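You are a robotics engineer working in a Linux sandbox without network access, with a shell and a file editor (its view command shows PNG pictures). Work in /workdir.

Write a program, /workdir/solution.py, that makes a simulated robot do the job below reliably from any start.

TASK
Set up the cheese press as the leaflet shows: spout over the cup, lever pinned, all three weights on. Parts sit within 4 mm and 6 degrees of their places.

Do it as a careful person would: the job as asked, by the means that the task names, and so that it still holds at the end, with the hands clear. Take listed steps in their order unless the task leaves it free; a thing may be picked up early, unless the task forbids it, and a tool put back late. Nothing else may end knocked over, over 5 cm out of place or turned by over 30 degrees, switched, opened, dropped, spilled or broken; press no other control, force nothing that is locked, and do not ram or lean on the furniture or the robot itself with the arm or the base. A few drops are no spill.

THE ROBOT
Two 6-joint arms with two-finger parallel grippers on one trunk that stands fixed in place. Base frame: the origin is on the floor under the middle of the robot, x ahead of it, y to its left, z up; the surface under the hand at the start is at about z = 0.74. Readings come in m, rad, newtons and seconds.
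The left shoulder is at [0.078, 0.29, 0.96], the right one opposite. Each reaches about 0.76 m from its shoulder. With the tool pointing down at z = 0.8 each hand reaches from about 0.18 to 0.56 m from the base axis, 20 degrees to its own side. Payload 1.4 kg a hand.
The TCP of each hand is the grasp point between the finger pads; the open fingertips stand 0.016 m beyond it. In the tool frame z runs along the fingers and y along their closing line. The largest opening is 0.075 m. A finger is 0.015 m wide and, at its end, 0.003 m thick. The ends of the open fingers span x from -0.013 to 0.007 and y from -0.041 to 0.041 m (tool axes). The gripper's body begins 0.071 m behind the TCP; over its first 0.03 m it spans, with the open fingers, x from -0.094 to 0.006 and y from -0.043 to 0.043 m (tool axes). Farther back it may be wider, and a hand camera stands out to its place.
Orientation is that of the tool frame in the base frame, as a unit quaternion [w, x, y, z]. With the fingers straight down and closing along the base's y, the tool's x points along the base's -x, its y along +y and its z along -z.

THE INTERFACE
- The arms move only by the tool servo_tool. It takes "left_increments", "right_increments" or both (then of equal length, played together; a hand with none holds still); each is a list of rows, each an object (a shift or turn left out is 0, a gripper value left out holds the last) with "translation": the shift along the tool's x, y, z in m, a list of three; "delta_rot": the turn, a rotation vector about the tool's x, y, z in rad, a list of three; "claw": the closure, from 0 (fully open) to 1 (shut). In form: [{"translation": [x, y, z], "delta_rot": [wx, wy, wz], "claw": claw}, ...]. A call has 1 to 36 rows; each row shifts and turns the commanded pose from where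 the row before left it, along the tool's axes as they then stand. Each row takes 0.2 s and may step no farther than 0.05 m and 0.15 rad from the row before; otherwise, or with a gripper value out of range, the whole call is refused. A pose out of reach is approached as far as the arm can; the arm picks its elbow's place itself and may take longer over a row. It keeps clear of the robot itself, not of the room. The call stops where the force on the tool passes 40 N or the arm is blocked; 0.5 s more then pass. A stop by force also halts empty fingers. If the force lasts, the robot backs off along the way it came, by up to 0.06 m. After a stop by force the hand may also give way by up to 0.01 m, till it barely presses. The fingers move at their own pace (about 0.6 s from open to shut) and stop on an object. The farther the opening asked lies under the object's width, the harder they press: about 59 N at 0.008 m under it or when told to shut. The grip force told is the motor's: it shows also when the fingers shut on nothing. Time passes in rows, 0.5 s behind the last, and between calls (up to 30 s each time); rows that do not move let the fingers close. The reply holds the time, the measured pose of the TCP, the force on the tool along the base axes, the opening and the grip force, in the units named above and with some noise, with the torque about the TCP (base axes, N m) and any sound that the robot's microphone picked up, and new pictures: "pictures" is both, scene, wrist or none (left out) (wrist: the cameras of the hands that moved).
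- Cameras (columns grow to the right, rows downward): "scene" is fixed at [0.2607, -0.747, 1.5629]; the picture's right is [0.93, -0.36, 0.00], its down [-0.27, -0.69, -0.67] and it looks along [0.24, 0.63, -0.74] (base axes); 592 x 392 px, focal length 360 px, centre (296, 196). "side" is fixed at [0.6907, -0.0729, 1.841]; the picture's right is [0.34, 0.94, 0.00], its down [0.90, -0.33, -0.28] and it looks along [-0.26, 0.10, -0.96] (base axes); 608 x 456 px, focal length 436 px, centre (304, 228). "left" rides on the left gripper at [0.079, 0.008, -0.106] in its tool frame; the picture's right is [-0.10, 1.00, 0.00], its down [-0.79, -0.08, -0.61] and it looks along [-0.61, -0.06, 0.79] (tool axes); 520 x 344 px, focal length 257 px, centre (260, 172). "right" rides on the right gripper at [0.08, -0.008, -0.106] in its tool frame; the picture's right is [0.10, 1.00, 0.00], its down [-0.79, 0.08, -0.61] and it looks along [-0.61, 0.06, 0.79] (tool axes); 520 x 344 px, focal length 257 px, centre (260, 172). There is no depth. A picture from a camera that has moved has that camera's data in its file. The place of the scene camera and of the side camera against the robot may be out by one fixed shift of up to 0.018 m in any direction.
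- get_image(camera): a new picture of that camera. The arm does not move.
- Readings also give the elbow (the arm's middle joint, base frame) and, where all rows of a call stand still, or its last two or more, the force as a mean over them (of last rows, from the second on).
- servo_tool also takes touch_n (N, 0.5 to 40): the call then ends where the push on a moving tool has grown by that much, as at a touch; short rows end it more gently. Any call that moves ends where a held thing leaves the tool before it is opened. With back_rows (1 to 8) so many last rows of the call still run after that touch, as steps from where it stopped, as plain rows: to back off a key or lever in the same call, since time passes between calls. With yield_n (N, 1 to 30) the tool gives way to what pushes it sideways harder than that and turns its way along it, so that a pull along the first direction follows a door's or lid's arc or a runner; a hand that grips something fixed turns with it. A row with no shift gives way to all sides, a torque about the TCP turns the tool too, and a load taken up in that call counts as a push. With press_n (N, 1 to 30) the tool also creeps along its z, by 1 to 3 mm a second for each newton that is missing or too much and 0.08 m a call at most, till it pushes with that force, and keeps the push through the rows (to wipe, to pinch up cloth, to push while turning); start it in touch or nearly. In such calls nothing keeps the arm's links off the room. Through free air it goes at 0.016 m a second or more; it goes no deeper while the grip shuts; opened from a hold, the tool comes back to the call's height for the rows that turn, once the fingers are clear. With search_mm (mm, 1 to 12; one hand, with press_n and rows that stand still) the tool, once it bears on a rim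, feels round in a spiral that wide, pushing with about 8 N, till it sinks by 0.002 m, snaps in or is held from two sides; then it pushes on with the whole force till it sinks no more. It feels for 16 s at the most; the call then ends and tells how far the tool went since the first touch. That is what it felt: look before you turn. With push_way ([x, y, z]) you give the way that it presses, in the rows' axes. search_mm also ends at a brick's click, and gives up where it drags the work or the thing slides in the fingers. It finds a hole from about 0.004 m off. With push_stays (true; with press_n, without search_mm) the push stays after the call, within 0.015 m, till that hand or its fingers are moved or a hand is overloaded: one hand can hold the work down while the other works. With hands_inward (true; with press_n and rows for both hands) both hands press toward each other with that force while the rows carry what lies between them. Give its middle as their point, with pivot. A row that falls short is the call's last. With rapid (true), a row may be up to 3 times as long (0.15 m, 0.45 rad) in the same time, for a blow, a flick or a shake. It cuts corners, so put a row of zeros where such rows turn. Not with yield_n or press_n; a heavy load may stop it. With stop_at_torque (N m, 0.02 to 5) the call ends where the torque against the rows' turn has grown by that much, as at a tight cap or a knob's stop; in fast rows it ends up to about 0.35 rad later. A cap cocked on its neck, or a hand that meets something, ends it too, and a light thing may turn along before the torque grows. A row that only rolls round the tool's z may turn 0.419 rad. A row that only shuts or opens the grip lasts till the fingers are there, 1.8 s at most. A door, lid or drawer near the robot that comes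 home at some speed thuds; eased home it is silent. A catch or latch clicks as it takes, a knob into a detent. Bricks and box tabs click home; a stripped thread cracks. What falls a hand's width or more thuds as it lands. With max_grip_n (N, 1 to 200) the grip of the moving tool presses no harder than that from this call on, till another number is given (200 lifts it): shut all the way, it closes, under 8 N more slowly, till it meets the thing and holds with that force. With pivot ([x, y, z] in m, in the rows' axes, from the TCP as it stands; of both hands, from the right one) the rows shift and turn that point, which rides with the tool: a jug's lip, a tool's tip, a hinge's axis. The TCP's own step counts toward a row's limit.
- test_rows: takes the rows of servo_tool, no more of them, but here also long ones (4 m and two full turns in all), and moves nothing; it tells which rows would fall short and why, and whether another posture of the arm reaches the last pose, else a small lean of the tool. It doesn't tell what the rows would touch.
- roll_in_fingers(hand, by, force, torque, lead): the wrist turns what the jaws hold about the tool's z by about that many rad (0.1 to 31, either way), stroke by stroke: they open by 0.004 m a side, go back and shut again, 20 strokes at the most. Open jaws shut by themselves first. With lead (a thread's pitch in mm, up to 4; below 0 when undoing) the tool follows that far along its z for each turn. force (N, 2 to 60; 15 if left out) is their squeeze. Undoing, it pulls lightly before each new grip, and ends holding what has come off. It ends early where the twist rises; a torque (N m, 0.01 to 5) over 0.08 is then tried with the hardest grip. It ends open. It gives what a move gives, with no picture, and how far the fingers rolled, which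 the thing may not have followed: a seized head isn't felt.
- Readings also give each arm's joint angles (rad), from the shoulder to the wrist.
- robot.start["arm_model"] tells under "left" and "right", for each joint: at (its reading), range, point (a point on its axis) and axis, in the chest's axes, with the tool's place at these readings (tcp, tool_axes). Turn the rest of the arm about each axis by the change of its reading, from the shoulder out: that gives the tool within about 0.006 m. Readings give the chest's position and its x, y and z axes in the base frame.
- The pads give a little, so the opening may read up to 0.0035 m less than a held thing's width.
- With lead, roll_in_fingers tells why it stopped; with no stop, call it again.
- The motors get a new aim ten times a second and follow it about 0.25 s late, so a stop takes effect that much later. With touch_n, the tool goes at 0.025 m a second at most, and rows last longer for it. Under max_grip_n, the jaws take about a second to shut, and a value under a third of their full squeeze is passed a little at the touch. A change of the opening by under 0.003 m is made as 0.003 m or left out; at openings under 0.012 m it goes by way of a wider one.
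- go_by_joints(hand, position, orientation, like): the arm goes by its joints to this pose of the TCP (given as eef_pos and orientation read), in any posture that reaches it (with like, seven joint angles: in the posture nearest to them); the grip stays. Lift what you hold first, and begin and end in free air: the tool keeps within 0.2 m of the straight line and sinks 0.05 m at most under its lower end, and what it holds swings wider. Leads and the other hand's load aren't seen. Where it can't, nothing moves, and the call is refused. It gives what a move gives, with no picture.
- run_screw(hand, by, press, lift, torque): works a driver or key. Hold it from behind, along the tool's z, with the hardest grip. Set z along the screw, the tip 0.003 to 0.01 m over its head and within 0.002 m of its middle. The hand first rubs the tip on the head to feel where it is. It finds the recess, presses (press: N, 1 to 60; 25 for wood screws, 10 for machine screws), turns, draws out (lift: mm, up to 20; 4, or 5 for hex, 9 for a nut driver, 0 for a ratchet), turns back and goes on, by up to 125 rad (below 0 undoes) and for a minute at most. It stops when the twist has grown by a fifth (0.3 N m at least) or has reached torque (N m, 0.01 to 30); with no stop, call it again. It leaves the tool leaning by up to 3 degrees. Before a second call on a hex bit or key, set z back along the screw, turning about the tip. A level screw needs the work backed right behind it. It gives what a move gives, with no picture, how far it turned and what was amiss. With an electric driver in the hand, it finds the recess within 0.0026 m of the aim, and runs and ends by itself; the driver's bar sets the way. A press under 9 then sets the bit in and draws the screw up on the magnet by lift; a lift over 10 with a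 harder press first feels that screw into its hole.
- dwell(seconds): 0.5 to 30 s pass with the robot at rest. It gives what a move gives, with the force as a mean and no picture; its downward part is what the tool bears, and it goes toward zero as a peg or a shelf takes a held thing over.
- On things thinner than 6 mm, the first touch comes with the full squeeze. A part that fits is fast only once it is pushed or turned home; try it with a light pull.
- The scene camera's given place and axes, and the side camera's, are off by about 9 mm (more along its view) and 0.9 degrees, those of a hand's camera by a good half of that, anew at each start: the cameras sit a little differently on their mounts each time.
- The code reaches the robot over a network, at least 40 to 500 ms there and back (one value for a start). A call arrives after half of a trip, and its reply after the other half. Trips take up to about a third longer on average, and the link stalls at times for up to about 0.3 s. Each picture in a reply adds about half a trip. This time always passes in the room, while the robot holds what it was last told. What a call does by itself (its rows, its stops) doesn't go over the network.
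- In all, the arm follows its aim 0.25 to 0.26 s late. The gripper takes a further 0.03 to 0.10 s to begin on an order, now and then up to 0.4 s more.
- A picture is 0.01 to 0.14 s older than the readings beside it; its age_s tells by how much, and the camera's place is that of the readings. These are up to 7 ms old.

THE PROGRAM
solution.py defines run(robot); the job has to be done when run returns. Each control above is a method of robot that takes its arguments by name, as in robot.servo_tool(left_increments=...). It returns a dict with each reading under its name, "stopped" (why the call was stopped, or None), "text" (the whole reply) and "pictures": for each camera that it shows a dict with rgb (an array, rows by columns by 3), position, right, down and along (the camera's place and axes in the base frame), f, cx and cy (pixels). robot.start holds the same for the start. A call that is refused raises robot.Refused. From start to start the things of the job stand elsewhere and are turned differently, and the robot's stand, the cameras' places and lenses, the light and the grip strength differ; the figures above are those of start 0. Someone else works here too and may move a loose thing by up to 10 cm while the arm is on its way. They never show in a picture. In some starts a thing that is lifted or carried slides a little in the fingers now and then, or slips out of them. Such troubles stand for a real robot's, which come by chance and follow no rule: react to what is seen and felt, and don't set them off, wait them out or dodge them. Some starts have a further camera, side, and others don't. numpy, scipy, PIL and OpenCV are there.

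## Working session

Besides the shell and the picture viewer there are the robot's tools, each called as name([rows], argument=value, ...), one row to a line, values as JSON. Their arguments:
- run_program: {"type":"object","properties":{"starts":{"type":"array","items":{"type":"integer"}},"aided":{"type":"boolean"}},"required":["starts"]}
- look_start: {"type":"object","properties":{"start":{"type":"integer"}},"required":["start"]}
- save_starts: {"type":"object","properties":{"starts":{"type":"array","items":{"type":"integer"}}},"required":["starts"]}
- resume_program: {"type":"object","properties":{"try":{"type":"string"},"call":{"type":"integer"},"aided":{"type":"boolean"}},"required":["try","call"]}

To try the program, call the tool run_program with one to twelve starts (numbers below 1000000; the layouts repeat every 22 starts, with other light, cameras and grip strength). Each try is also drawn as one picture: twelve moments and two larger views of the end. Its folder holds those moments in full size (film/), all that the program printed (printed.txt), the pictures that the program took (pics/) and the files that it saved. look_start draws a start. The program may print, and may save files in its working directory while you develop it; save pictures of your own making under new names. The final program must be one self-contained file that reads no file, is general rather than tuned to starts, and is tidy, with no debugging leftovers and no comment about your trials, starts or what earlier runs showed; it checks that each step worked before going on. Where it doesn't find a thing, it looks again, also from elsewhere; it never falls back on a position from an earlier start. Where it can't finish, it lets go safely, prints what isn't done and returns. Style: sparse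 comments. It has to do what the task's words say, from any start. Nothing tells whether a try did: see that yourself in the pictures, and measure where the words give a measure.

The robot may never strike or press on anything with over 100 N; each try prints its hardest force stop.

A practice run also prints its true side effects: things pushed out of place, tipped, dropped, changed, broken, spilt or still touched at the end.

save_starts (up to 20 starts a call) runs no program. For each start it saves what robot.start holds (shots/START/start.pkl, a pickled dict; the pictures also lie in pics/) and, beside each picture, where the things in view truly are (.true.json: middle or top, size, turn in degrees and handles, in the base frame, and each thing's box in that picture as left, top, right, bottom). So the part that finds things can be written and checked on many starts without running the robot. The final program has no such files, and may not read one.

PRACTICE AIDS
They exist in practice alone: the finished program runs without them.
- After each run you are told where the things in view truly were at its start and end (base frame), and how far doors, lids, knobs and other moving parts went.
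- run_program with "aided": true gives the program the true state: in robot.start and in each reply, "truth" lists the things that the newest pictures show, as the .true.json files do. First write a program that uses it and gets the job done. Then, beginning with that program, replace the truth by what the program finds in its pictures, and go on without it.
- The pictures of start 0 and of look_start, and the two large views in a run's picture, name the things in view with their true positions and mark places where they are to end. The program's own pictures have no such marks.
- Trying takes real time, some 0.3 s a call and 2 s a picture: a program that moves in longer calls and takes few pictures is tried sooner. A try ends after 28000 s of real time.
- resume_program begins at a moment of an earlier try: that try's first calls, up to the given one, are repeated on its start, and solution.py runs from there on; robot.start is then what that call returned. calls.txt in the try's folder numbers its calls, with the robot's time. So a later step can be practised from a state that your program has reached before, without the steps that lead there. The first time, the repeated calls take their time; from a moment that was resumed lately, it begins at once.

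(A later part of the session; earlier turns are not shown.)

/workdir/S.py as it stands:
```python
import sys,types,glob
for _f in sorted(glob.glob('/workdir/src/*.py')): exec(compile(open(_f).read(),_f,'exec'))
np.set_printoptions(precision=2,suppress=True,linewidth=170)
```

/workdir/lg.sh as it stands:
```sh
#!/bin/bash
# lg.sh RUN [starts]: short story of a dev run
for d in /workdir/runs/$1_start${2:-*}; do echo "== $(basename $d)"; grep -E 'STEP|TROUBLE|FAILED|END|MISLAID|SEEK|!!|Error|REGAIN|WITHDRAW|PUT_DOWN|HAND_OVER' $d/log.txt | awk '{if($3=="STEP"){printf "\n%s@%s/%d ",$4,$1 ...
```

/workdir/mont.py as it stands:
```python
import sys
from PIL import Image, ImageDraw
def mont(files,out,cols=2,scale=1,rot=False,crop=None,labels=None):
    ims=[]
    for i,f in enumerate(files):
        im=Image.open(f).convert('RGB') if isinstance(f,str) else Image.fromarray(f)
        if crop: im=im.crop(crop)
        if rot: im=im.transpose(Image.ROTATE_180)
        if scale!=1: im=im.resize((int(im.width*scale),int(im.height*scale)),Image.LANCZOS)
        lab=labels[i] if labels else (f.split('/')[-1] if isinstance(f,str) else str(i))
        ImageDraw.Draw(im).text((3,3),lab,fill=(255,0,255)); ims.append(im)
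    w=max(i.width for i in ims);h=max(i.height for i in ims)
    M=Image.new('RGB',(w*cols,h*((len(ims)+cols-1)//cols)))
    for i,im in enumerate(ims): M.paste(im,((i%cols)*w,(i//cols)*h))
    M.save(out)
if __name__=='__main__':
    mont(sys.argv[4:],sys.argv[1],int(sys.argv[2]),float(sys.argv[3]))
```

run_program(starts=[132,133,134,136,138,139,140,141,148,150], aided=true)

```text
start 132: the program ran to its end; ended at 884 s after 499 calls; force stops 0; side effects: none; picture: runs/018_start132/film.png
truly, at the start (base frame, m): cheese press base middle [0.456, 0.08, 0.844], turned -93.0 degrees; whey cup middle [0.269, 0.141, 0.757], turned 34.0 degrees; drip pan middle [0.362, 0.351, 0.75], turned -96.0 degrees; curd mold middle [0.565, 0.394, 0.77], turned -19.0 degrees; follower middle [0.263, -0.025, 0.757], turned -35.0 degrees; guide post middle [0.659, -0.431, 0.831], turned -35.0 degrees; cross bar middle [0.355, -0.249, 0.749], turned -84.0 degrees; plunger middle [0.581, -0.417, 0.78], turned 13.0 degrees; press lever middle [0.431, -0.242, 0.75], turned -86.0 degrees; pivot pin middle [0.259, 0.057, 0.749], turned -86.0 degrees; weight spindle middle [0.568, -0.108, 0.78], turned 150.0 degrees; iron weight middle [0.252, -0.152, 0.748], turned -16.0 degrees; iron weight middle [0.267, -0.25, 0.748], turned -92.0 degrees; iron weight middle [0.281, -0.43, 0.748], turned -65.0 degrees
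truly, at the end (base frame, m): cheese press base middle [0.456, 0.08, 0.844], turned -93.0 degrees; whey cup middle [0.375, 0.086, 0.763], turned -17.0 degrees; drip pan middle [0.469, 0.08, 0.798], turned -93.0 degrees; curd mold middle [0.489, 0.08, 0.822], turned -59.0 degrees; follower middle [0.489, 0.079, 0.847], turned 8.0 degrees; guide post middle [0.483, -0.012, 0.857], turned 87.0 degrees; cross bar middle [0.488, 0.078, 0.889], turned -93.0 degrees; plunger middle [0.488, 0.078, 0.903], turned 87.0 degrees; press lever middle [0.485, 0.023, 0.925], turned -93.0 degrees; pivot pin middle [0.484, 0.168, 0.928], turned -93.0 degrees; weight spindle middle [0.478, -0.122, 0.954], turned 105.0 degrees; iron weight middle [0.478, -0.122, 0.942], turned -76.0 degrees; iron weight middle [0.477, -0.121, 0.958], turned -10.0 degrees; iron weight middle [0.479, -0.122, 0.973], turned -4.0 degrees
The press is set up.

start 133: the program ran to its end; ended at 920 s after 490 calls; force stops 0; side effects: none; picture: runs/018_start133/film.png
truly, at the start (base frame, m): cheese press base middle [0.533, 0.123, 0.844], turned -86.0 degrees; whey cup middle [0.333, 0.263, 0.757], turned -60.0 degrees; drip pan middle [0.362, 0.412, 0.75], turned 162.0 degrees; curd mold middle [0.515, 0.338, 0.77], turned 10.0 degrees; follower middle [0.319, 0.055, 0.757], turned 102.0 degrees; guide post middle [0.662, -0.091, 0.831], turned -5.0 degrees; cross bar middle [0.413, -0.184, 0.749], turned -90.0 degrees; plunger middle [0.308, -0.302, 0.78], turned -169.0 degrees; press lever middle [0.491, -0.217, 0.75], turned -86.0 degrees; pivot pin middle [0.531, 0.437, 0.749], turned -59.0 degrees; weight spindle middle [0.392, -0.374, 0.78], turned 156.0 degrees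; iron weight middle [0.313, -0.216, 0.748], turned 26.0 degrees; iron weight middle [0.68, -0.241, 0.748], turned 10.0 degrees; iron weight middle [0.305, -0.417, 0.748], turned 84.0 degrees
truly, at the end (base frame, m): cheese press base middle [0.533, 0.123, 0.844], turned -86.0 degrees; whey cup middle [0.45, 0.116, 0.763], turned -53.0 degrees; drip pan middle [0.542, 0.124, 0.798], turned -86.0 degrees; curd mold middle [0.562, 0.124, 0.822], turned -9.0 degrees; follower middle [0.563, 0.125, 0.847], turned 131.0 degrees; guide post middle [0.571, 0.035, 0.857], turned 94.0 degrees; cross bar middle [0.564, 0.125, 0.889], turned -86.0 degrees; plunger middle [0.564, 0.125, 0.903], turned -86.0 degrees; press lever middle [0.568, 0.071, 0.925], turned -86.0 degrees; pivot pin middle [0.549, 0.214, 0.928], turned -85.0 degrees; weight spindle middle [0.58, -0.075, 0.954], turned 145.0 degrees; iron weight middle [0.58, -0.074, 0.942], turned -33.0 degrees; iron weight middle [0.58, -0.074, 0.973], turned -22.0 degrees; iron weight middle [0.58, -0.074, 0.958], turned 69.0 degrees
The press is set up.

start 134: the program ran to its end; ended at 903 s after 537 calls; force stops 0; side effects: none; picture: runs/018_start134/film.png
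truly, at the start (base frame, m): cheese press base middle [0.574, 0.016, 0.844], turned -91.0 degrees; whey cup middle [0.708, 0.315, 0.757], turned 113.0 degrees; drip pan middle [0.413, 0.308, 0.75], turned -80.0 degrees; curd mold middle [0.568, 0.238, 0.77], turned 179.0 degrees; follower middle [0.382, -0.109, 0.757], turned 16.0 degrees; guide post middle [0.626, -0.17, 0.831], turned -78.0 degrees; cross bar middle [0.467, -0.324, 0.749], turned 99.0 degrees; plunger middle [0.743, -0.345, 0.78], turned 108.0 degrees; press lever middle [0.558, -0.309, 0.75], turned -88.0 degrees; pivot pin middle [0.373, 0.146, 0.749], turned -159.0 degrees; weight spindle middle [0.618, -0.247, 0.79], turned -13.0 degrees; iron weight middle [0.365, -0.274, 0.748], turned -40.0 degrees; iron weight middle [0.497, -0.54, 0.748], turned 95.0 degrees; iron weight middle [0.375, -0.536, 0.748], turned 99.0 degrees
truly, at the end (base frame, m): cheese press base middle [0.574, 0.016, 0.844], turned -91.0 degrees; whey cup middle [0.493, 0.017, 0.763], turned 112.0 degrees; drip pan middle [0.585, 0.017, 0.798], turned -90.0 degrees; curd mold middle [0.605, 0.017, 0.822], turned -125.0 degrees; follower middle [0.606, 0.017, 0.847], turned 52.0 degrees; guide post middle [0.604, -0.075, 0.857], turned -90.0 degrees; cross bar middle [0.606, 0.015, 0.889], turned -90.0 degrees; plunger middle [0.605, 0.015, 0.903], turned 90.0 degrees; press lever middle [0.605, -0.039, 0.925], turned -90.0 degrees; pivot pin middle [0.596, 0.105, 0.928], turned -90.0 degrees; weight spindle middle [0.604, -0.185, 0.954], turned -38.0 degrees; iron weight middle [0.605, -0.185, 0.958], turned -105.0 degrees; iron weight middle [0.605, -0.184, 0.942], turned 151.0 degrees; iron weight middle [0.605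, -0.185, 0.973], turned 153.0 degrees
The press is set up.

start 136: the program ran to its end; ended at 1205 s after 541 calls; force stops 0; side effects: none; picture: runs/018_start136/film.png
truly, at the start (base frame, m): cheese press base middle [0.494, 0.06, 0.844], turned -90.0 degrees; whey cup middle [0.317, 0.127, 0.757], turned 168.0 degrees; drip pan middle [0.32, 0.298, 0.75], turned 2.0 degrees; curd mold middle [0.463, 0.286, 0.77], turned 108.0 degrees; follower middle [0.335, -0.007, 0.757], turned -105.0 degrees; guide post middle [0.682, 0.037, 0.831], turned -74.0 degrees; cross bar middle [0.434, -0.289, 0.749], turned 89.0 degrees; plunger middle [0.633, -0.421, 0.78], turned -51.0 degrees; press lever middle [0.52, -0.277, 0.75], turned -90.0 degrees; pivot pin middle [0.45, 0.448, 0.749], turned 54.0 degrees; weight spindle middle [0.681, -0.331, 0.754], turned -84.0 degrees; iron weight middle [0.327, -0.165, 0.748], turned -131.0 degrees; iron weight middle [0.343, -0.272, 0.748], turned 136.0 degrees; iron weight middle [0.329, -0.489, 0.748], turned 66.0 degrees
truly, at the end (base frame, m): cheese press base middle [0.493, 0.06, 0.844], turned -90.0 degrees; whey cup middle [0.41, 0.06, 0.763], turned 113.0 degrees; drip pan middle [0.505, 0.06, 0.798], turned -90.0 degrees; curd mold middle [0.524, 0.061, 0.822], turned 83.0 degrees; follower middle [0.526, 0.061, 0.847], turned -77.0 degrees; guide post middle [0.525, -0.03, 0.857], turned -90.0 degrees; cross bar middle [0.525, 0.06, 0.889], turned 90.0 degrees; plunger middle [0.525, 0.06, 0.903], turned -90.0 degrees; press lever middle [0.525, 0.005, 0.925], turned -90.0 degrees; pivot pin middle [0.516, 0.15, 0.928], turned -90.0 degrees; weight spindle middle [0.526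, -0.14, 0.954], turned -54.0 degrees; iron weight middle [0.526, -0.14, 0.973], turned -178.0 degrees; iron weight middle [0.526, -0.139, 0.942], turned -120.0 degrees; iron weight middle [0.527, -0.141, 0.958], turned 178.0 degrees
The press is set up.

start 138: the program ran to its end; ended at 1040 s after 542 calls; force stops 0; side effects: none; picture: runs/018_start138/film.png
truly, at the start (base frame, m): cheese press base middle [0.542, 0.053, 0.844], turned -89.0 degrees; whey cup middle [0.373, 0.258, 0.757], turned 64.0 degrees; drip pan middle [0.484, 0.474, 0.75], turned 96.0 degrees; curd mold middle [0.663, 0.382, 0.77], turned 55.0 degrees; follower middle [0.356, -0.038, 0.757], turned -24.0 degrees; guide post middle [0.71, 0.014, 0.831], turned 11.0 degrees; cross bar middle [0.477, -0.297, 0.749], turned -90.0 degrees; plunger middle [0.619, -0.376, 0.78], turned -120.0 degrees; press lever middle [0.567, -0.353, 0.75], turned -92.0 degrees; pivot pin middle [0.344, 0.109, 0.749], turned 102.0 degrees; weight spindle middle [0.666, -0.451, 0.78], turned -160.0 degrees; iron weight middle [0.536, -0.129, 0.748], turned 178.0 degrees; iron weight middle [0.381, -0.142, 0.748], turned 52.0 degrees; iron weight middle [0.39, -0.457, 0.748], turned 47.0 degrees
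truly, at the end (base frame, m): cheese press base middle [0.542, 0.053, 0.844], turned -89.0 degrees; whey cup middle [0.46, 0.051, 0.763], turned 81.0 degrees; drip pan middle [0.554, 0.054, 0.798], turned -89.0 degrees; curd mold middle [0.576, 0.054, 0.822], turned 30.0 degrees; follower middle [0.576, 0.055, 0.847], turned -8.0 degrees; guide post middle [0.575, -0.036, 0.857], turned 91.0 degrees; cross bar middle [0.574, 0.054, 0.889], turned 91.0 degrees; plunger middle [0.573, 0.054, 0.903], turned -89.0 degrees; press lever middle [0.575, -0.002, 0.925], turned -89.0 degrees; pivot pin middle [0.563, 0.143, 0.928], turned -89.0 degrees; weight spindle middle [0.578, -0.148, 0.954], turned -125.0 degrees; iron weight middle [0.579, -0.148, 0.973], turned 178.0 degrees; iron weight middle [0.578, -0.149, 0.942], turned 108.0 degrees; iron weight middle [0.579, -0.148, 0.958], turned 96.0 degrees
The press is set up.

start 139: the program ran to its end; ended at 880 s after 517 calls; force stops 0; side effects: none; picture: runs/018_start139/film.png
truly, at the start (base frame, m): cheese press base middle [0.515, 0.125, 0.844], turned -90.0 degrees; whey cup middle [0.35, 0.233, 0.757], turned -83.0 degrees; drip pan middle [0.403, 0.428, 0.75], turned 136.0 degrees; curd mold middle [0.618, 0.423, 0.77], turned -24.0 degrees; follower middle [0.337, 0.01, 0.757], turned -70.0 degrees; guide post middle [0.681, -0.35, 0.831], turned -131.0 degrees; cross bar middle [0.415, -0.23, 0.749], turned -90.0 degrees; plunger middle [0.511, -0.07, 0.78], turned 85.0 degrees; press lever middle [0.518, -0.302, 0.75], turned 89.0 degrees; pivot pin middle [0.334, 0.121, 0.749], turned -95.0 degrees; weight spindle middle [0.68, -0.275, 0.754], turned 72.0 degrees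; iron weight middle [0.34, -0.112, 0.748], turned -102.0 degrees; iron weight middle [0.346, -0.444, 0.748], turned 168.0 degrees; iron weight middle [0.315, -0.299, 0.748], turned -31.0 degrees
truly, at the end (base frame, m): cheese press base middle [0.515, 0.125, 0.844], turned -90.0 degrees; whey cup middle [0.434, 0.124, 0.763], turned -62.0 degrees; drip pan middle [0.527, 0.126, 0.798], turned -90.0 degrees; curd mold middle [0.548, 0.125, 0.822], turned -65.0 degrees; follower middle [0.549, 0.125, 0.847], turned -53.0 degrees; guide post middle [0.547, 0.035, 0.857], turned -90.0 degrees; cross bar middle [0.547, 0.126, 0.889], turned -90.0 degrees; plunger middle [0.547, 0.126, 0.903], turned 90.0 degrees; press lever middle [0.547, 0.07, 0.925], turned -90.0 degrees; pivot pin middle [0.538, 0.215, 0.928], turned -89.0 degrees; weight spindle middle [0.547, -0.076, 0.954], turned -137.0 degrees; iron weight middle [0.547, -0.076, 0.973], turned -157.0 degrees; iron weight middle [0.547, -0.077, 0.942], turned -174.0 degrees; iron weight middle [0.547, -0.076, 0.958], turned 54.0 degrees
The press is set up.

start 140: the program ran to its end; ended at 1017 s after 474 calls; force stops 0; side effects: none; picture: runs/018_start140/film.png
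truly, at the start (base frame, m): cheese press base middle [0.468, 0.126, 0.844], turned -89.0 degrees; whey cup middle [0.233, 0.223, 0.757], turned -107.0 degrees; drip pan middle [0.299, 0.423, 0.75], turned 52.0 degrees; curd mold middle [0.68, 0.322, 0.77], turned 38.0 degrees; follower middle [0.243, 0.026, 0.757], turned -77.0 degrees; guide post middle [0.441, -0.378, 0.831], turned 158.0 degrees; cross bar middle [0.323, -0.221, 0.749], turned -94.0 degrees; plunger middle [0.566, -0.19, 0.78], turned 168.0 degrees; press lever middle [0.392, -0.214, 0.75], turned -91.0 degrees; pivot pin middle [0.534, 0.356, 0.749], turned -161.0 degrees; weight spindle middle [0.57, -0.12, 0.78], turned -116.0 degrees; iron weight middle [0.23, -0.174, 0.748], turned -80.0 degrees; iron weight middle [0.211, -0.305, 0.748], turned 179.0 degrees; iron weight middle [0.303, -0.46, 0.748], turned -142.0 degrees
truly, at the end (base frame, m): cheese press base middle [0.468, 0.126, 0.844], turned -89.0 degrees; whey cup middle [0.388, 0.125, 0.763], turned 131.0 degrees; drip pan middle [0.479, 0.126, 0.798], turned -89.0 degrees; curd mold middle [0.499, 0.129, 0.822], turned 20.0 degrees; follower middle [0.5, 0.128, 0.847], turned -14.0 degrees; guide post middle [0.502, 0.037, 0.857], turned -88.0 degrees; cross bar middle [0.499, 0.127, 0.889], turned -89.0 degrees; plunger middle [0.499, 0.128, 0.903], turned 91.0 degrees; press lever middle [0.501, 0.071, 0.925], turned -88.0 degrees; pivot pin middle [0.488, 0.217, 0.928], turned -88.0 degrees; weight spindle middle [0.505, -0.074, 0.954], turned -171.0 degrees; iron weight middle [0.505, -0.074, 0.942], turned 29.0 degrees; iron weight middle [0.506, -0.074, 0.958], turned -24.0 degrees; iron weight middle [0.506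, -0.074, 0.973], turned -131.0 degrees
The press is set up.

start 141: the program ran to its end; ended at 895 s after 548 calls; force stops 0; side effects: none; picture: runs/018_start141/film.png
truly, at the start (base frame, m): cheese press base middle [0.483, 0.096, 0.844], turned -79.0 degrees; whey cup middle [0.261, 0.123, 0.757], turned 152.0 degrees; drip pan middle [0.373, 0.443, 0.75], turned -143.0 degrees; curd mold middle [0.72, 0.334, 0.77], turned 22.0 degrees; follower middle [0.257, -0.061, 0.757], turned 24.0 degrees; guide post middle [0.362, -0.112, 0.831], turned 77.0 degrees; cross bar middle [0.367, -0.269, 0.749], turned -91.0 degrees; plunger middle [0.268, -0.15, 0.78], turned 171.0 degrees; press lever middle [0.44, -0.265, 0.75], turned -91.0 degrees; pivot pin middle [0.523, 0.331, 0.749], turned 4.0 degrees; weight spindle middle [0.625, -0.216, 0.754], turned -42.0 degrees; iron weight middle [0.506, -0.124, 0.748], turned -160.0 degrees; iron weight middle [0.289, -0.228, 0.748], turned 57.0 degrees; iron weight middle [0.364, -0.458, 0.748], turned 165.0 degrees
truly, at the end (base frame, m): cheese press base middle [0.414, 0.023, 0.844], turned -54.0 degrees; whey cup middle [0.346, -0.025, 0.763], turned 111.0 degrees; drip pan middle [0.422, 0.028, 0.798], turned -53.0 degrees; curd mold middle [0.437, 0.04, 0.822], turned 23.0 degrees; follower middle [0.437, 0.04, 0.847], turned -4.0 degrees; guide post middle [0.492, -0.031, 0.857], turned 126.0 degrees; cross bar middle [0.439, 0.042, 0.889], turned 126.0 degrees; plunger middle [0.439, 0.041, 0.904], turned 125.0 degrees; press lever middle [0.473, -0.005, 0.925], turned -55.0 degrees; pivot pin middle [0.292, 0.438, 0.749], turned 120.0 degrees; weight spindle middle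 [0.625, -0.216, 0.754], turned -42.0 degrees; iron weight middle [0.506, -0.124, 0.748], turned -160.0 degrees; iron weight middle [0.289, -0.228, 0.748], turned 57.0 degrees; iron weight middle [0.364, -0.458, 0.748], turned 165.0 degrees
Stopped: pin: the lever cannot be held
Not done: pin, spindle, weight 1, weight 2, weight 3

start 148: the program ran to its end; ended at 700 s after 314 calls; force stops 0; side effects: none; picture: runs/018_start148/film.png
truly, at the start (base frame, m): cheese press base middle [0.612, 0.001, 0.844], turned -97.0 degrees; whey cup middle [0.408, 0.108, 0.757], turned -105.0 degrees; drip pan middle [0.478, 0.267, 0.75], turned -58.0 degrees; curd mold middle [0.698, 0.279, 0.77], turned 0.0 degrees; follower middle [0.409, -0.057, 0.757], turned 24.0 degrees; guide post middle [0.542, -0.434, 0.776], turned -180.0 degrees; cross bar middle [0.532, -0.42, 0.749], turned -89.0 degrees; plunger middle [0.64, -0.224, 0.78], turned -138.0 degrees; press lever middle [0.583, -0.391, 0.75], turned -90.0 degrees; pivot pin middle [0.554, 0.146, 0.749], turned -92.0 degrees; weight spindle middle [0.453, -0.449, 0.77], turned -54.0 degrees; iron weight middle [0.451, -0.201, 0.748], turned -169.0 degrees; iron weight middle [0.408, -0.283, 0.748], turned -103.0 degrees; iron weight middle [0.427, -0.376, 0.748], turned -80.0 degrees
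truly, at the end (base frame, m): cheese press base middle [0.612, 0.001, 0.844], turned -97.0 degrees; whey cup middle [0.532, 0.012, 0.763], turned -146.0 degrees; drip pan middle [0.625, -0.002, 0.798], turned -96.0 degrees; curd mold middle [0.644, -0.004, 0.822], turned -40.0 degrees; follower middle [0.643, -0.003, 0.847], turned 9.0 degrees; guide post middle [0.632, -0.092, 0.857], turned -97.0 degrees; cross bar middle [0.643, -0.003, 0.889], turned 83.0 degrees; plunger middle [0.669, -0.195, 0.751], turned -135.0 degrees; press lever middle [0.584, -0.391, 0.75], turned -90.0 degrees; pivot pin middle [0.554, 0.146, 0.749], turned -92.0 degrees; weight spindle middle [0.427, -0.074, 0.77], turned -31.0 degrees; iron weight middle [0.451, -0.201, 0.748], turned -169.0 degrees; iron weight middle [0.408, -0.283, 0.748], turned -103.0 degrees; iron weight middle [0.427, -0.376, 0.748], turned -80.0 degrees
Stopped: plunger: no way to grip it
Not done: plunger, lever, pin, spindle, weight 1, weight 2, weight 3

start 150: the program ran to its end; ended at 1141 s after 591 calls; force stops 0; side effects: none; picture: runs/018_start150/film.png
truly, at the start (base frame, m): cheese press base middle [0.554, 0.144, 0.844], turned -95.0 degrees; whey cup middle [0.356, 0.258, 0.757], turned -65.0 degrees; drip pan middle [0.372, 0.503, 0.75], turned -100.0 degrees; curd mold middle [0.576, 0.494, 0.77], turned -137.0 degrees; follower middle [0.359, 0.046, 0.757], turned -105.0 degrees; guide post middle [0.445, -0.092, 0.776], turned 0.0 degrees; cross bar middle [0.438, -0.188, 0.749], turned -93.0 degrees; plunger middle [0.664, -0.106, 0.78], turned 143.0 degrees; press lever middle [0.49, -0.182, 0.75], turned -90.0 degrees; pivot pin middle [0.338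, 0.153, 0.749], turned 0.0 degrees; weight spindle middle [0.443, -0.367, 0.78], turned -104.0 degrees; iron weight middle [0.325, -0.085, 0.748], turned -62.0 degrees; iron weight middle [0.354, -0.163, 0.748], turned -3.0 degrees; iron weight middle [0.33, -0.322, 0.748], turned 172.0 degrees
truly, at the end (base frame, m): cheese press base middle [0.554, 0.144, 0.844], turned -95.0 degrees; whey cup middle [0.474, 0.152, 0.763], turned -70.0 degrees; drip pan middle [0.566, 0.143, 0.798], turned -94.0 degrees; curd mold middle [0.588, 0.142, 0.822], turned -177.0 degrees; follower middle [0.589, 0.141, 0.847], turned -85.0 degrees; guide post middle [0.578, 0.051, 0.857], turned 85.0 degrees; cross bar middle [0.586, 0.141, 0.889], turned -95.0 degrees; plunger middle [0.586, 0.142, 0.903], turned 85.0 degrees; press lever middle [0.581, 0.086, 0.925], turned -95.0 degrees; pivot pin middle [0.584, 0.231, 0.928], turned -95.0 degrees; weight spindle middle [0.569, -0.06, 0.954], turned -74.0 degrees; iron weight middle [0.569, -0.06, 0.942], turned -109.0 degrees; iron weight middle [0.57, -0.06, 0.973], turned -55.0 degrees; iron weight middle [0.569, -0.061, 0.958], turned 136.0 degrees
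The press is set up.
```

```bash
cd /workdir && W=1100 ./lg.sh 018 2>&1 | grep -v "^[a-z0-9()]*@[0-9/.]* $" | cut -c1-900
```

```text
== 018_start132

cup@43/112 |45 MISLAID cup|45 TROUBLE cup: it has moved|45 SEEK cup
pin@288/533 |299 PUT_DOWN pin right
inspect@492/862 |499 END cpu 86 mem 310

== 018_start133

bar@177/351 |186 HAND_OVER bar left
lever@255/500 |264 HAND_OVER lever right
inspect@486/903 |490 END cpu 82 mem 308

== 018_start134

cup@43/109 |43 TROUBLE cup: no way to grip it|43 SEEK cup|69 WITHDRAW cup gap 3.8
bar@208/376 |217 HAND_OVER bar right
lever@285/511 |293 HAND_OVER lever right
inspect@533/887 |537 END cpu 84 mem 310

== 018_start136

bar@175/413 |184 PUT_DOWN bar right
plunger@235/550 |239 MISLAID spindle
lever@265/618 |276 PUT_DOWN lever right
pin@320/730 |329 PUT_DOWN pin left
spindle@406/899 |406 SEEK spindle|420 HAND_OVER spindle right
inspect@537/1187 |541 END cpu 99 mem 310

== 018_start138

weight@43/106 |45 MISLAID weight 3|45 TROUBLE weight 3: it has moved|45 SEEK weight 3|57 PUT_DOWN weight 3 right
bar@202/409 |213 HAND_OVER bar right
lever@285/568 |296 HAND_OVER lever right
pin@336/660 |347 PUT_DOWN pin right
inspect@535/1008 |542 END cpu 101 mem 306

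== 018_start139

bar@175/313 |187 HAND_OVER bar left
lever@255/445 |264 HAND_OVER lever right
pin@297/519 |307 PUT_DOWN pin left
spindle@386/649 |397 HAND_OVER spindle right
inspect@510/853 |517 END cpu 91 mem 300

== 018_start140

inspect@464/977 |474 END cpu 86 mem 294

== 018_start141

mold@90/207 |120 MISLAID mold|120 TROUBLE mold: it is not in its place|120 SEEK mold|122 MISLAID base
bar@207/378 |216 PUT_DOWN bar right
lever@290/521 |299 PUT_DOWN lever right
pin@338/596 |362 WITHDRAW pin gap 33.0|366 TROUBLE pin: the lever cannot be held|378 WITHDRAW pin gap 32.0|382 TROUBLE pin: the lever cannot be held|400 WITHDRAW pin gap 31.7|404 TROUBLE pin: the lever cannot be held|422 WITHDRAW pin gap 31.3|426 TROUBLE pin: the lever cannot be held|440 WITHDRAW pin gap 32.6|444 TROUBLE pin: the lever cannot be held|460 WITHDRAW pin gap 33.4|464 TROUBLE pin: the lever cannot be held|476 WITHDRAW pin gap 32.8|480 TROUBLE pin: the lever cannot be held|496 WITHDRAW pin gap 33.9|499 TROUBLE pin: the lever cannot be held|513 WITHDRAW pin gap 32.0|517 TROUBLE pin: the lever cannot be held|533 WITHDRAW pin gap 33.5|537 TROUBLE pin: the lever cannot be held|537 FAILED pin
pin(aside)@537/867 |538 PUT_DOWN pin left|548 END cpu 100 mem 306

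== 018_start148

spindle(aside)@160/358 |168 PUT_DOWN spindle right
post@177/391 |186 PUT_DOWN post right
bar@225/480 |236 HAND_OVER bar right|237 !! servo_tool {'stopped': 'stopped in row 16 (right hand): the held t|237 TROUBLE bar: stopped in row 16 (right hand): the held thing left the |237 SEEK bar|249 HAND_OVER bar right
plunger@292/628 |295 MISLAID plunger|295 TROUBLE plunger: it has moved|295 SEEK plunger|297 TROUBLE plunger: no way to grip it|297 SEEK plunger|299 TROUBLE plunger: no way to grip it|299 SEEK plunger|301 TROUBLE plunger: no way to grip it|301 SEEK plunger|303 TROUBLE plunger: no way to grip it|303 SEEK plunger|305 TROUBLE plunger: no way to grip it|305 SEEK plunger|307 TROUBLE plunger: no way to grip it|307 SEEK plunger|309 TROUBLE plunger: no way to grip it|309 SEEK plunger|311 TROUBLE plunger: no way to grip it|311 SEEK plunger|313 TROUBLE plunger: no way to grip it|313 FAILED plunger|314 END cpu 97 mem 309

== 018_start150

follower@120/254 |146 WITHDRAW follower gap 3.9
post@172/333 |183 PUT_DOWN post left
bar@224/442 |234 HAND_OVER bar left
plunger@278/543 |288 PUT_DOWN plunger right
lever@330/645 |340 HAND_OVER lever right
pin@378/733 |391 PUT_DOWN pin right
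inspect@581/1100 |591 END cpu 102 mem 308
```

```bash
cd /workdir && awk '$1>=90 && $1<=126' runs/018_start141/log.txt | cut -c1-200
```

```text
  90  207.2     look l bas:73(-1.6 -3.7 -0.7) lea:98 mol:72(0.4 -3.5 -0.5) pan:58(-1.2 -3.7 -0.6) 
  90  207.2   misfit pan 1.5 mm 0.2 0.6 deg 
  90  207.2   misfit pan 1.5 mm 0.2 0.6 deg 
  90  207.2   misfit pan 1.5 mm 0.2 0.6 deg 
  90  207.2 DONE pan
  90  207.2 STEP mold
  90  207.2   plan mold: fit cost 2.7 left (0.698 0.293 0.798) pitch 45 
  90  207.2   TAKE mold left
  91  213.7     travel left (0.662 0.309 0.837) pitch 45 
  92  213.7     look l lea:80 mol:83(0.5 -3.4 -0.5) 
  93  215.3       glide l off [-0.6  2.8 -0.7 -0.4  4.7  4.7] lead [ 0.1 -0.9 -0.3] F [-2.6 -0.4 -0.1] 
  94  215.3     look l lea:96 mol:78(0.6 -3.3 -0.5) 
  95  216.7       glide l off [  4.8   0.7   5.8   1.3 -17.    3.5] lead [-3.4 -1.4 -4.4] F [3.8 0.3 1.2] 
  96  217.7       glide l off [-2.5 -0.  -5.1  2.2  6.3  0.4] lead [-1.9 -1.1 -1. ] F [-0.3 -0.4  0.3] 
  97  218.6       glide l off [-2.9 -0.9 -5.  -2.3 11.5 -3.4] lead [ 0.3 -0.5  2.4] F [-0.1 -0.6 -0.1] 
  98  219.7       glide l off [-0.3 -0.6 -0.7 -1.4  5.  -2.4] lead [ 0.5 -1.   2.9] F [-1.9 -0.2  0.6] 
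  99  220.9     grip left 0.0 -> 4.4 mm 57 N 
 100  223.1       glide l off [-1.9  0.   0.6 -1.7 15.2  5.4] lead [ 1.6 -1.5  3.5] F [ 5.   0.2 -2.2] 
 101  223.1     look l bas?0(-1.4 -3.7 -0.7) lea:91 mol:81(4.3 -3.2 -4.5) 
 101  223.1   plan mold: fit cost 0.3 left (0.696 0.293 0.843) pitch 44 
 101  223.1   FIT mold left
 102  228.7     travel left (0.489 0.077 0.868) pitch 44 
 103  228.7     look l bas?1(63.6 64.4 -0.7) lea:59 mol:68(-2.4 -6.3 -0.4) pan?6(65.9 60.5 -0.7) 
 104  230.8       glide l off [ 2.7  7.3  5.1  9.9 -5.7  3. ] lead [ -4.1 -13.1   2.3] F [1.9 4.2 1.1] 
 105  231.8       glide l off [ 2.5  3.1  2.5  5.5 -7.1  5.2] lead [ -5.9 -15.3   0.5] F [ 5.7  3.7 -0.2] 
 106  231.8     look l bas?4(65.6 67.5 -0.7) lea:60 mol:67(-2.6 -7.0 -1.1) pan?7(66.9 62.6 -0.7) 
 107  233.8       glide l off [  4.1   0.9   7.1  -3.2 -18.5   2.8] lead [ -8.9 -15.9  -4.5] F [-0.2  5.3  1.2] 
 108  234.8       glide l off [  4.    0.6   6.9  -3.6 -19.1   2.4] lead [-11.7 -16.   -9.3] F [0.3 6.2 3.5] 
 109  235.8       glide l off [  4.6  -0.1   6.5  -5.6 -24.4   1.9] lead [-15.1 -15.9 -13.9] F [-3.   8.4  3.7] 
 110  236.8       glide l off [  4.7  -0.4   6.6  -3.7 -25.6  -3.6] lead [-16.  -15.6 -16. ] F [-0.7  6.9  5.3] 
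 111  237.7       glide l off [  4.9  -0.7   6.5  -4.  -24.2  -2.8] lead [-16.  -14.6 -16. ] F [-2.1  7.2  7.2] 
 112  238.7       glide l off [ 2.9 -0.1 -9.5 13.8  1.6  7.5] lead [-16.  -14.8 -11.5] F [ 4.   4.  -0.2] 
 112  238.7     slide True gap -4.6 off [ 2.9 -0.1 -0.4 13.8  1.6  7.5] F [ 4.   4.  -0.2] 
 113  239.9       shove F [array([2.3, 2.8, 4.2])] 
 114  241.1       press (1.5,) gap -4.4 off [  4.   -1.2  -0.3   0.4 -11.3   4.8] F [4.7 2.2 0.4] 
 115  242.2       glide l off [ 0.9  0.   0.4 -0.6 -5.6  1.2] lead [ -5.9 -15.3   0.5] F [ 0.9  3.8 -1.7] 
 116  242.2     look l bas?0(66.6 68.5 -0.7) lea:64 mol:64(-2.0 -6.6 -1.2) pan?3(70.9 64.6 -0.7) 
 116  242.2     enter True gap -3.9 off [  4.9  -0.9  -0.4  -0.4 -17.2   6.6] F [ 0.9  3.8 -1.7] [2.1s]
 117  244.3       glide l off [-0.1 -0.1  0.1  0.2 -1.  -1.3] lead [ -5.9 -15.3   0.5] F [ 3.3  3.9 -0.6] 
 118  245.9     grip left 36.4 -> 36.5 mm 0 N 
 119  247.7       glide l off [ -2.8  -9.1   0.1 -14.1  -0.5 -13.2] lead [-3.5 -8.   0.5] F [-0.4  0.1 -0.6] 
 120  247.7   MISLAID mold
 120  247.7     look l lea:68 mol?10(-12.9 -15.8 26.1) pan?5(73.4 65.6 -0.7) lev:81(-0.6 -7.3 0.0) 
 120  247.7   LOOK_OVER mold
 120  247.7   misfit mold 6.8 mm 1.1 0.0 deg 
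 120  247.7   TROUBLE mold: it is not in its place
 120  247.7   SEEK mold
 121  252.2     travel left (0.306 0.145 0.988) pitch 15 
 122  252.2   MISLAID base
 122  252.2     look l fol:51(-2.2 -7.8 -0.4) pos:70(-1.0 -7.5 0.1) wei:87(-2.4 -8.2 -0.5) plu:71(-1.8 -8.0 -0.1) pin:65(-3.4 -6.7 -0.4) 
 122  252.2   find base True [411.5  18.7 844. ] tilt 0 (-2.5 -4.3 0.0) 0.98/0.72 
 122  252.2   find mold True [532.7 108.6 789.8] tilt 50 (0.7 -4.4 -2.2) 1.03/0.77 0.90/0.75 0.46/0.18 [2.6s]
 122  252.2   plan mold: fit cost 1.2 left (0.536 0.096 0.840) pitch 48 
 122  252.2   TAKE mold left
 123  260.5     travel left (0.532 0.135 0.879) pitch 48 
 124  260.5     look l bas:75(-2.2 -5.1 0.1) lea:82 mol:70(-0.3 -5.2 -1.3) pan:63(-0.8 -4.0 0.1) rac:54 spi:63(-1.7 -6.5 0.4) 
 125  262.3       glide l off [ 0.8  3.7 -6.   1.2 12.3  6.8] lead [-1.  -0.4  0.4] F [2.1 0.5 0.2] 
 126  263.3       glide l off [-0.1  0.6 -3.5  0.6  2.9  4.8] lead [-0.9 -0.8  2.9] F [ 0.2  0.6 -1.2] 
```

```bash
cd /workdir && awk '$1>=225 && $1<=299' runs/018_start148/log.txt | grep -v "misfit" | cut -c1-210; cat lv.py | head -70
```

```text
 225  480.6     look l bas:72(3.0 -3.2 -0.3) mol:68(3.0 -3.5 -0.0) pan:62(3.5 -3.0 -0.4) rac:47 pos:79(3.8 -3.7 -0.4) cup:50(3.5 -3.4 -0.2) 
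 225  480.6 DONE post
 225  480.6 STEP bar
 225  480.6   plan bar: handover cost 6.3 right (0.531 -0.398 0.760) pitch 0 
 226  488.1     travel left (0.294 0.439 1.033) pitch 12 
 226  488.1   TAKE bar right
 227  496.2     travel right (0.532 -0.397 0.815) pitch 1 
 228  496.2     look r bar:92(-0.3 -4.9 -0.0) lev:90(0.3 -4.6 -0.4) rac:67 wei:92(-0.1 -4.4 -0.0) wei:88(1.2 -4.1 -0.3) 
 229  498.5       glide r off [-1.4 -0.5 -0.6  1.8 -2.3 -1. ] lead [ 1.1 -0.2  1. ] F [0.1 0.5 0.9] 
 230  498.5     look r bar:93(-0.3 -4.9 -0.0) lev:86(0.4 -4.6 -0.4) rac:64 wei:92(-0.1 -4.4 -0.0) 
 231  500.4       glide r off [-1.4 -0.7 -0.3 -0.3  7.8  0.8] lead [ 1.8 -0.9  1.1] F [0.9 0.4 0.3] 
 232  501.7       glide r off [ 1.  -1.6  0.1 -0.8 -1.3 -9.8] lead [0.9 0.6 0.5] F [-4.5  0.8  1. ] 
 233  502.9       glide r off [-0.6 -0.  -0.3 -1.3 -3.6 -1.8] lead [ 1.2 -0.1  0.7] F [ 1.5 -0.4 -0.8] 
 234  504.8     grip right 0.0 -> 51.4 mm 54 N 
 235  507.1       glide r off [ 1.3 -0.2 -2.4 -0.1  5.   4.9] lead [0.5 0.3 1.8] F [ 0.  -1.1 -1.7] 
 236  507.1     look r bas?0(3.1 -3.1 -0.4) bar:90(0.2 -4.4 0.6) lev:81(0.5 -4.6 -0.4) rac:66 wei:93(-0.0 -4.4 -0.0) wei:96(0.0 -3.3 -0.2) 
 236  507.1   plan bar: handover cost 4.2 right (0.533 -0.399 0.803) pitch 0 
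 236  507.1   HAND_OVER bar right
 237  513.3    !! servo_tool {'stopped': 'stopped in row 16 (right hand): the held thing left the tool; the commanded pose is now the measured one'}
 237  513.3   TROUBLE bar: stopped in row 16 (right hand): the held thing left the tool; the commanded pose is now the measured one
 237  513.3   SEEK bar
 238  517.7     travel right (0.516 -0.353 0.985) pitch 36 
 239  517.7     look r bas:78(2.9 -3.3 -0.4) pan:53(3.3 -3.1 -0.5) lev:89(-0.3 -4.6 -0.4) rac:83 pos:69(3.3 -3.6 -0.5) wei:87(-0.1 -4.3 -0.0) 
 239  517.7   find bar True [ 540.6 -276.5  749. ] tilt 0 (0.6 -4.5 -0.0) 0.98/0.47 0.98/0.47 0.95/0.47 [3.0s]
 239  517.7   plan bar: handover cost 5.6 right (0.527 -0.331 0.760) pitch 0 
 239  517.7   TAKE bar right
 241  532.3     travel right (0.527 -0.332 0.814) pitch 1 
 242  532.3     look r bar:92(-0.0 -4.1 -0.1) lev:93(-0.2 -4.6 -0.4) rac:70 wei:91(-0.1 -4.3 -0.0) wei:90(-0.0 -3.6 -0.1) 
 243  534.5       glide r off [-1.5 -0.5 -1.5 -0.2  2.7  0.3] lead [ 1.6 -0.5  1.5] F [-4.3 -0.3 -0.5] 
 244  534.5     look r bar:91(-0.0 -4.2 -0.2) lev:91(-0.2 -4.6 -0.4) rac:73 wei:94(-0.1 -4.3 0.0) wei:89(-0.1 -3.7 -0.1) 
 245  536.4       glide r off [-0.2  0.2  1.6  1.7  2.3  0.1] lead [ 1.7 -1.1  0.3] F [-3.3  0.1  2.4] 
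 246  537.6       glide r off [-0.8  0.1 -0.5  1.7  5.5 -0.5] lead [ 2.3 -1.   0.7] F [-0.8  0.   0.6] 
 247  539.0     grip right 0.0 -> 51.4 mm 54 N 
 248  541.2       glide r off [ 1.7 -1.  -0.6 -5.9  1.8 -5.2] lead [ 1.3 -1.1  0.8] F [ 0.3  0.  -1.8] 
 249  541.2     look r bas?0(2.9 -3.3 -0.4) bar:90(0.2 -3.5 0.1) lev:92(-0.1 -4.6 -0.4) rac:69 wei:88(-0.1 -4.3 0.0) wei:90(-0.1 -3.7 -0.0) 
 249  541.2   plan bar: handover cost 4.3 right (0.529 -0.332 0.804) pitch 0 
 249  541.2   HAND_OVER bar right
 251  552.8     travel right (0.557 0.048 0.966) pitch 89 
 252  552.8     look r bas:68(2.8 -3.3 -0.4) lea:99 bar:74(3.9 -2.4 -0.5) mol:75(2.9 -3.6 -0.1) fol:72(3.1 -3.9 -0.6) pos:89(3.2 -3.6 -0.4) 
 252  552.8   TAKE bar left
 253  558.0     travel left (0.464 0.143 0.924) pitch 63 
 254  558.0     look l bas:72(2.8 -3.3 -0.4) bar:87(3.7 -2.7 -0.4) mol:70(2.8 -3.7 -0.1) pan:60(3.2 -3.2 -0.5) pos:79(3.2 -3.6 -0.4) cup:59(3.3 -3.5 -0.3) 
 255  560.3       glide l off [-0.3  1.1 -2.4  1.1  2.6 -0.1] lead [-0.4 -0.6  1.2] F [-0.4  0.7 -0.7] 
 256  560.3     look l bas:70(2.8 -3.4 -0.4) lea:92 bar:77(4.0 -2.7 -0.5) mol:61(2.8 -3.7 -0.1) pan:62(3.2 -3.2 -0.5) pos:75(3.2 -3.6 -0.4) 
 257  562.3       glide l off [ 1.8  0.  -1.7  1.4  1.3  0.5] lead [-1.8 -0.6  2.3] F [-0.8  0.7  0.1] 
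 258  563.6       glide l off [ 0.5 -0.4 -0.6  2.3  4.7 -0.2] lead [-2.1 -0.4  2.8] F [ 1.5 -0.1 -2.5] 
 259  565.0     grip left 0.0 -> 17.7 mm 54 N 
 260  566.3     grip right 75.0 -> 75.0 mm 0 N 
 261  567.5     grip right 75.0 -> 75.0 mm 0 N 
 262  569.6       glide r off [ -1.7   4.8   3.    4.8 -13.1   7.5] lead [ 0.7 -1.1  1.4] F [ 1.8 -0.1 -1.1] 
 262  569.6   plan bar: fit cost 0.9 left (0.502 0.109 0.901) pitch 63 
 263  575.7     travel right (0.290 -0.442 1.031) pitch 10 
 263  575.7   FIT bar left
 264  583.6     travel left (0.628 -0.048 0.973) pitch 89 
 265  583.6     look l bas:87(2.7 -3.4 -0.4) lea:98 bar:89(1.0 -1.7 -0.9) mol:92(2.7 -3.8 -0.1) fol:61(2.9 -4.1 -0.6) pos:72(3.1 -3.6 -0.4) 
 266  591.0     travel right (0.624 -0.203 0.916) pitch 94 
 267  592.2       glide l off [-0.4 -0.7  0.2  2.1  4.9  0.8] lead [-2.3 -1.5  2.3] F [ 3.9 -1.7 -1.1] 
 268  592.2     look l bas:86(2.7 -3.4 -0.4) lea:96 bar:88(0.5 -1.7 -0.7) mol:91(2.6 -3.8 -0.1) pan:94(3.1 -3.3 -0.5) pos:68(3.2 -3.7 -0.3) 
 269  592.2     look r bas:82(2.7 -3.4 -0.4) lea:95 bar:67(4.1 -4.1 -0.7) mol:97(2.6 -3.8 -0.1) pos:77(3.1 -3.7 -0.4) 
 270  594.5       glide l off [-0.3  0.9 -1.6  1.6  5.   2.7] lead [-2.1 -2.3  3.4] F [-2.1  2.2 -0.2] 
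 271  595.7       glide l off [-0.1 -0.7  1.9 -1.4 -6.1 -2.1] lead [-2.1 -1.5  2.1] F [-0.8  0.7 -0.6] 
 272  596.9       glide l off [-0.1 -0.3 -1.2  1.1 -1.  -0.4] lead [-2.2 -1.9  3. ] F [-0.1  0.7 -1.1] 
 273  598.5       glide l off [  0.7  -0.8   6.1  -9.8 -13.   -0.5] lead [-2.8 -1.8 -0.1] F [-0.5  1.4 -0.2] 
 274  600.1       glide l off [  0.6  -0.9  11.2 -20.7 -29.4  -1.2] lead [-3.  -1.4 -5.7] F [1.2 0.4 0.5] 
 275  601.5       shove F [array([ 2.3, -1.4, -0.8])] 
 276  603.3       press (np.float64(2.0), False) gap 65.0 off [-0.5 -1.   0.2 -5.5 -2.5 -5.7] F [-1.2  0.7 -0.1] 
 277  610.0       shove F [array([ 0.3, -0.3, -2.3])] 
 278  611.4       press (np.float64(2.0), True) gap 29.9 off [ 0.8 -0.8  0.   4.6  8.8 -0.6] F [-0.3  2.2 -0.7] 
 279  613.1       glide l off [ 1.2 -1.5  0.9 -0.7  0.2 -0.2] lead [-3.4 -0.8 -0.6] F [-0.4  0.7 -0.3] 
 280  614.7       glide l off [ 0.1 -0.8  1.2 -2.  -1.4 -3.6] lead [-3.9 -0.6 -1.7] F [-0.3  0.5 -0.6] 
 281  616.1       glide l off [-0.5 -0.6  2.1 -3.6 -3.  -5.8] lead [-3.9 -0.8 -2.8] F [ 0.2 -0.3  0.8] 
 282  617.5       glide l off [-0.4 -0.   0.2 -2.2 -2.2 -2.1] lead [-3.5 -0.6 -2.9] F [-0.8  0.2 -0.1] 
 282  617.5     slide True gap -0.8 off [-0.4 -0.   0.  -2.2 -2.2 -2.1] F [-0.8  0.2 -0.1] 
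 283  619.3       shove F [array([-0.8,  0.9,  2.4])] 
 284  621.0       press (1.5,) gap -1.6 off [ 0.  -0.3  0.1 -6.  -8.1 -0.3] F [0.7 1.1 0.5] 
 285  622.4       glide l off [-0.  -0.2  2.  -1.7 -5.5 -0.3] lead [-2.3 -1.5  2.3] F [ 0.5 -1.  -2.2] 
 286  622.4     look l bas:49(2.6 -3.5 -0.4) lea:74 bar:81(3.5 -2.8 -1.4) mol:62(2.5 -3.9 -0.1) pan:66(3.0 -3.3 -0.5) pos:66(3.1 -3.8 -0.4) 
 287  622.4     look r bas:46(2.8 -3.6 -0.4) lea:98 bar:52(3.7 -3.2 -1.3) mol:37(2.7 -4.0 -0.1) pos:75(3.3 -3.8 -0.4) 
 287  622.4     enter True gap 1.1 off [  0.8  -0.   -0.4  -0.4 -16.6   4.4] F [ 0.5 -1.  -2.2] 
 288  625.1       glide l off [ 0.1 -0.1 -0.5  1.5  3.5 -0.5] lead [-2.3 -1.5  2.3] F [-0.9  0.6 -1.7] 
 289  626.5     grip left 32.7 -> 32.7 mm 0 N 
 290  628.2       glide l off [  1.    1.5   0.9  -9.5 -11.8  -1. ] lead [-2.9 -2.2  2.1] F [ 1.9 -0.4 -1.4] 
 291  628.2     look l bas:67(2.8 -3.6 -0.4) lea:88 bar:83(4.4 -3.0 0.0) mol:68(2.7 -4.0 -0.1) pan:60(3.2 -3.4 -0.5) pos:63(3.3 -3.9 -0.4) 
 292  628.2     look r bas:68(3.2 -4.8 -0.4) lea:98 bar:81(3.8 -5.4 0.1) mol:40(3.1 -5.3 -0.1) pos:76(3.4 -5.2 -0.4) 
 292  628.2 DONE bar
 292  628.2 STEP plunger
 292  628.2   plan plunger: relay cost 2.2 right (0.640 -0.230 0.794) pitch 45 
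 293  637.7     travel left (0.296 0.438 1.034) pitch 12 
 293  637.7   TAKE plunger right
 294  643.9     travel right (0.638 -0.229 0.849) pitch 45 
 295  643.9   MISLAID plunger
 295  643.9     look r bas:81(3.0 -4.4 -0.4) lea:83 bar:81(3.6 -5.0 0.1) pan:83(3.3 -4.2 -0.5) rac:90 pos:87(3.4 -4.7 -0.5) plu?18(-28.3 -33.7 28.9) 
 295  643.9   TROUBLE plunger: it has moved
 295  643.9   SEEK plunger
 296  651.9     travel right (0.590 -0.195 1.005) pitch 35 
 297  651.9     look r bas:93(2.9 -4.0 -0.4) lea:96 bar:85(3.4 -4.6 -0.0) lev:83(-0.1 -4.6 -0.4) rac:80 wei:96(0.9 -4.0 -0.2) 
 297  651.9   find plunger True [ 671.  -199.9  750.9] tilt 89 (2.0 -4.9 -0.1) 1.32/0.79 0.20/0.19 
 297  651.9   plan None 
 297  651.9   TROUBLE plunger: no way to grip it
 297  651.9   SEEK plunger
 298  655.9     travel right (0.593 -0.202 1.005) pitch 27 
 299  655.9     look r bas:94(2.8 -3.9 -0.5) lea:91 bar:90(3.3 -4.6 -0.0) lev:84(-0.1 -4.6 -0.4) rac:76 wei:76(0.8 -4.1 -0.2) 
 299  655.9   find plunger True [ 670.  -200.3  750.9] tilt 89 (1.0 -5.3 -0.1) 1.30/0.78 0.49/0.23 
 299  655.9   plan None 
 299  655.9   TROUBLE plunger: no way to grip it
 299  655.9   SEEK plunger
"""lv.py RUN_startS call[,call..] [b] [crop=x0,y0,x1,y1]: pictures of a dev run with the estimated edges"""
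from S import *
import pickle
from mont import mont
def records(d):
    f=open(f'/workdir/runs/{d}/log.pkl','rb')
    while True:
        try: yield pickle.load(f)
        except Exception: return
def picture(p): return {**p,'rgb':cv2.imdecode(p['rgb'],1) if p['rgb'].ndim<3 else p['rgb']}
def draw(p,st,name,scale=2,beads=False,dots=True):
    im=cv2.resize(p['rgb'],None,fx=scale,fy=scale,interpolation=cv2.INTER_CUBIC)
    e=Eye.__new__(Eye); e.f,e.centre,e.size=p['f'],np.array([p['cx'],p['cy']])-.5,np.array(p['rgb'].shape[1::-1])
    if st and dots:
        k=int(name=='right'); e.pose=st['cam']; e.beads=st['beads'][1-k][-len(RADII):]
        things={n:(SHAPES[n.split()[0]],T) for n,T in st['things'].items()}
        for n,(sh,T) in things.items():
            s=e.sight(sh,T,[(a,b,3e-4) for m,(a,b) in things.items() if m!=n],500)
            if len(s.rows):
                for (u,v),r in zip((s.project(np.zeros(6))[0]+.5)*scale-.5,s.rim): cv2.circle(im,(int(u*16),int(v*16)),13,(0,255,255) if r else (255,0,255),-1,cv2.LINE_AA,4)
        if beads:
            C=apply(inv(e.pose),e.beads)
            for c,(u,v),r in zip(C,e.pixels(C)*scale,RADII):
                if c[2]>.04: cv2.circle(im,(int(u),int(v)),int(scale*e.f*r/c[2]),(255,255,0),1)
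    return np.ascontiguousarray(im[::-1,::-1])
def shots(d,calls):
    out={}
    for r in records(d):
        if r[0] in calls:
            if r[1]=='get_image': out[r[0]]=[r[2]['camera'],picture(r[3]['pictures'][r[2]['camera']]),None]
            elif r[1]=='look' and r[0] in out: out[r[0]][2]=r[3]
    return out
def views_at(d,calls):
    """(view, poses, truth) for each call, with a world of its own"""
    out=[];width={};start=None
    for r in records(d):
        if r[1]=='start': start=r[3] if r[3].get('pictures') and len(r[3]['pictures'])>2 else next(records('009_start0'))[3]
        if r[1]=='servo_tool': width={n:r[3][n+'_width'] for n in ('left','right')}
        if r[0] in calls and r[1]=='get_image': p=picture(r[3]['pictures'][r[2]['camera']]); tr=r[3].get('truth')
        if r[0] in calls and r[1]=='look':
            w=World(start); st=r[3]; k=int(r[2]=='right'); a=w.arms[k]; a.lens=p['f'],np.array([p['cx'],p['cy']])-.5,a.lens[2]
            v=View(w,a,p); v.pose=st['cam']; v.beads=st['beads'][1-k][-len(RADII):]; v.fingers=finger_poses(st['tools'][k],width[r[2]]); v.call=r[0]
            for n,T in st['things'].items(): w.things[n].local=T; w.things[n].known=True
            out.append((v,w,tr))
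    return out
if __name__=='__main__':
    calls=[int(c) for c in sys.argv[2].split(',')]; opt=sys.argv[3:]
    crop=next((eval(o[5:]) for o in opt if o.startswith('crop=')),None); scale=next((float(o[2:]) for o in opt if o.startswith('s=')),1.5)
    ims=[]
    for n,(name,p,st) in shots(sys.argv[1],calls).items():
        im=draw(p,st,name,scale,'b' in opt,'raw' not in opt)
        if crop: im=np.ascontiguousarray(im[int(crop[1]*scale):int(crop[3]*scale),int(crop[0]*scale):int(crop[2]*scale)])
        cv2.putText(im,f'{n} {name}',(5,18),0,.6,(255,255,0),2); ims.append(im)
    cols=next((int(o[2:]) for o in opt if o.startswith('c=')),min(2,len(ims)))
    ims+=[0*ims[0]]*(-len(ims)%cols)
    cv2.imwrite('/workdir/v/lv.png',np.vstack([np.hstack(ims[i:i+cols]) for i in range(0,len(ims),cols)])[...,::-1])
def checkpoint(path):
    import S as M
    class U(pickle.Unpickler):
        def persistent_load(s,i): return getattr(M,i[1:]) if i[0]=='c' else SHAPES[i[1:]] if i[0]=='s' else None
    j=U(open(glob.glob('/workdir/runs/'+path)[0],'rb')).load()[1]
    for a in j.world.arms: a.__dict__.setdefault('drag',np.zeros(6)); a.__dict__.setdefault('barred',[])
    return j
```

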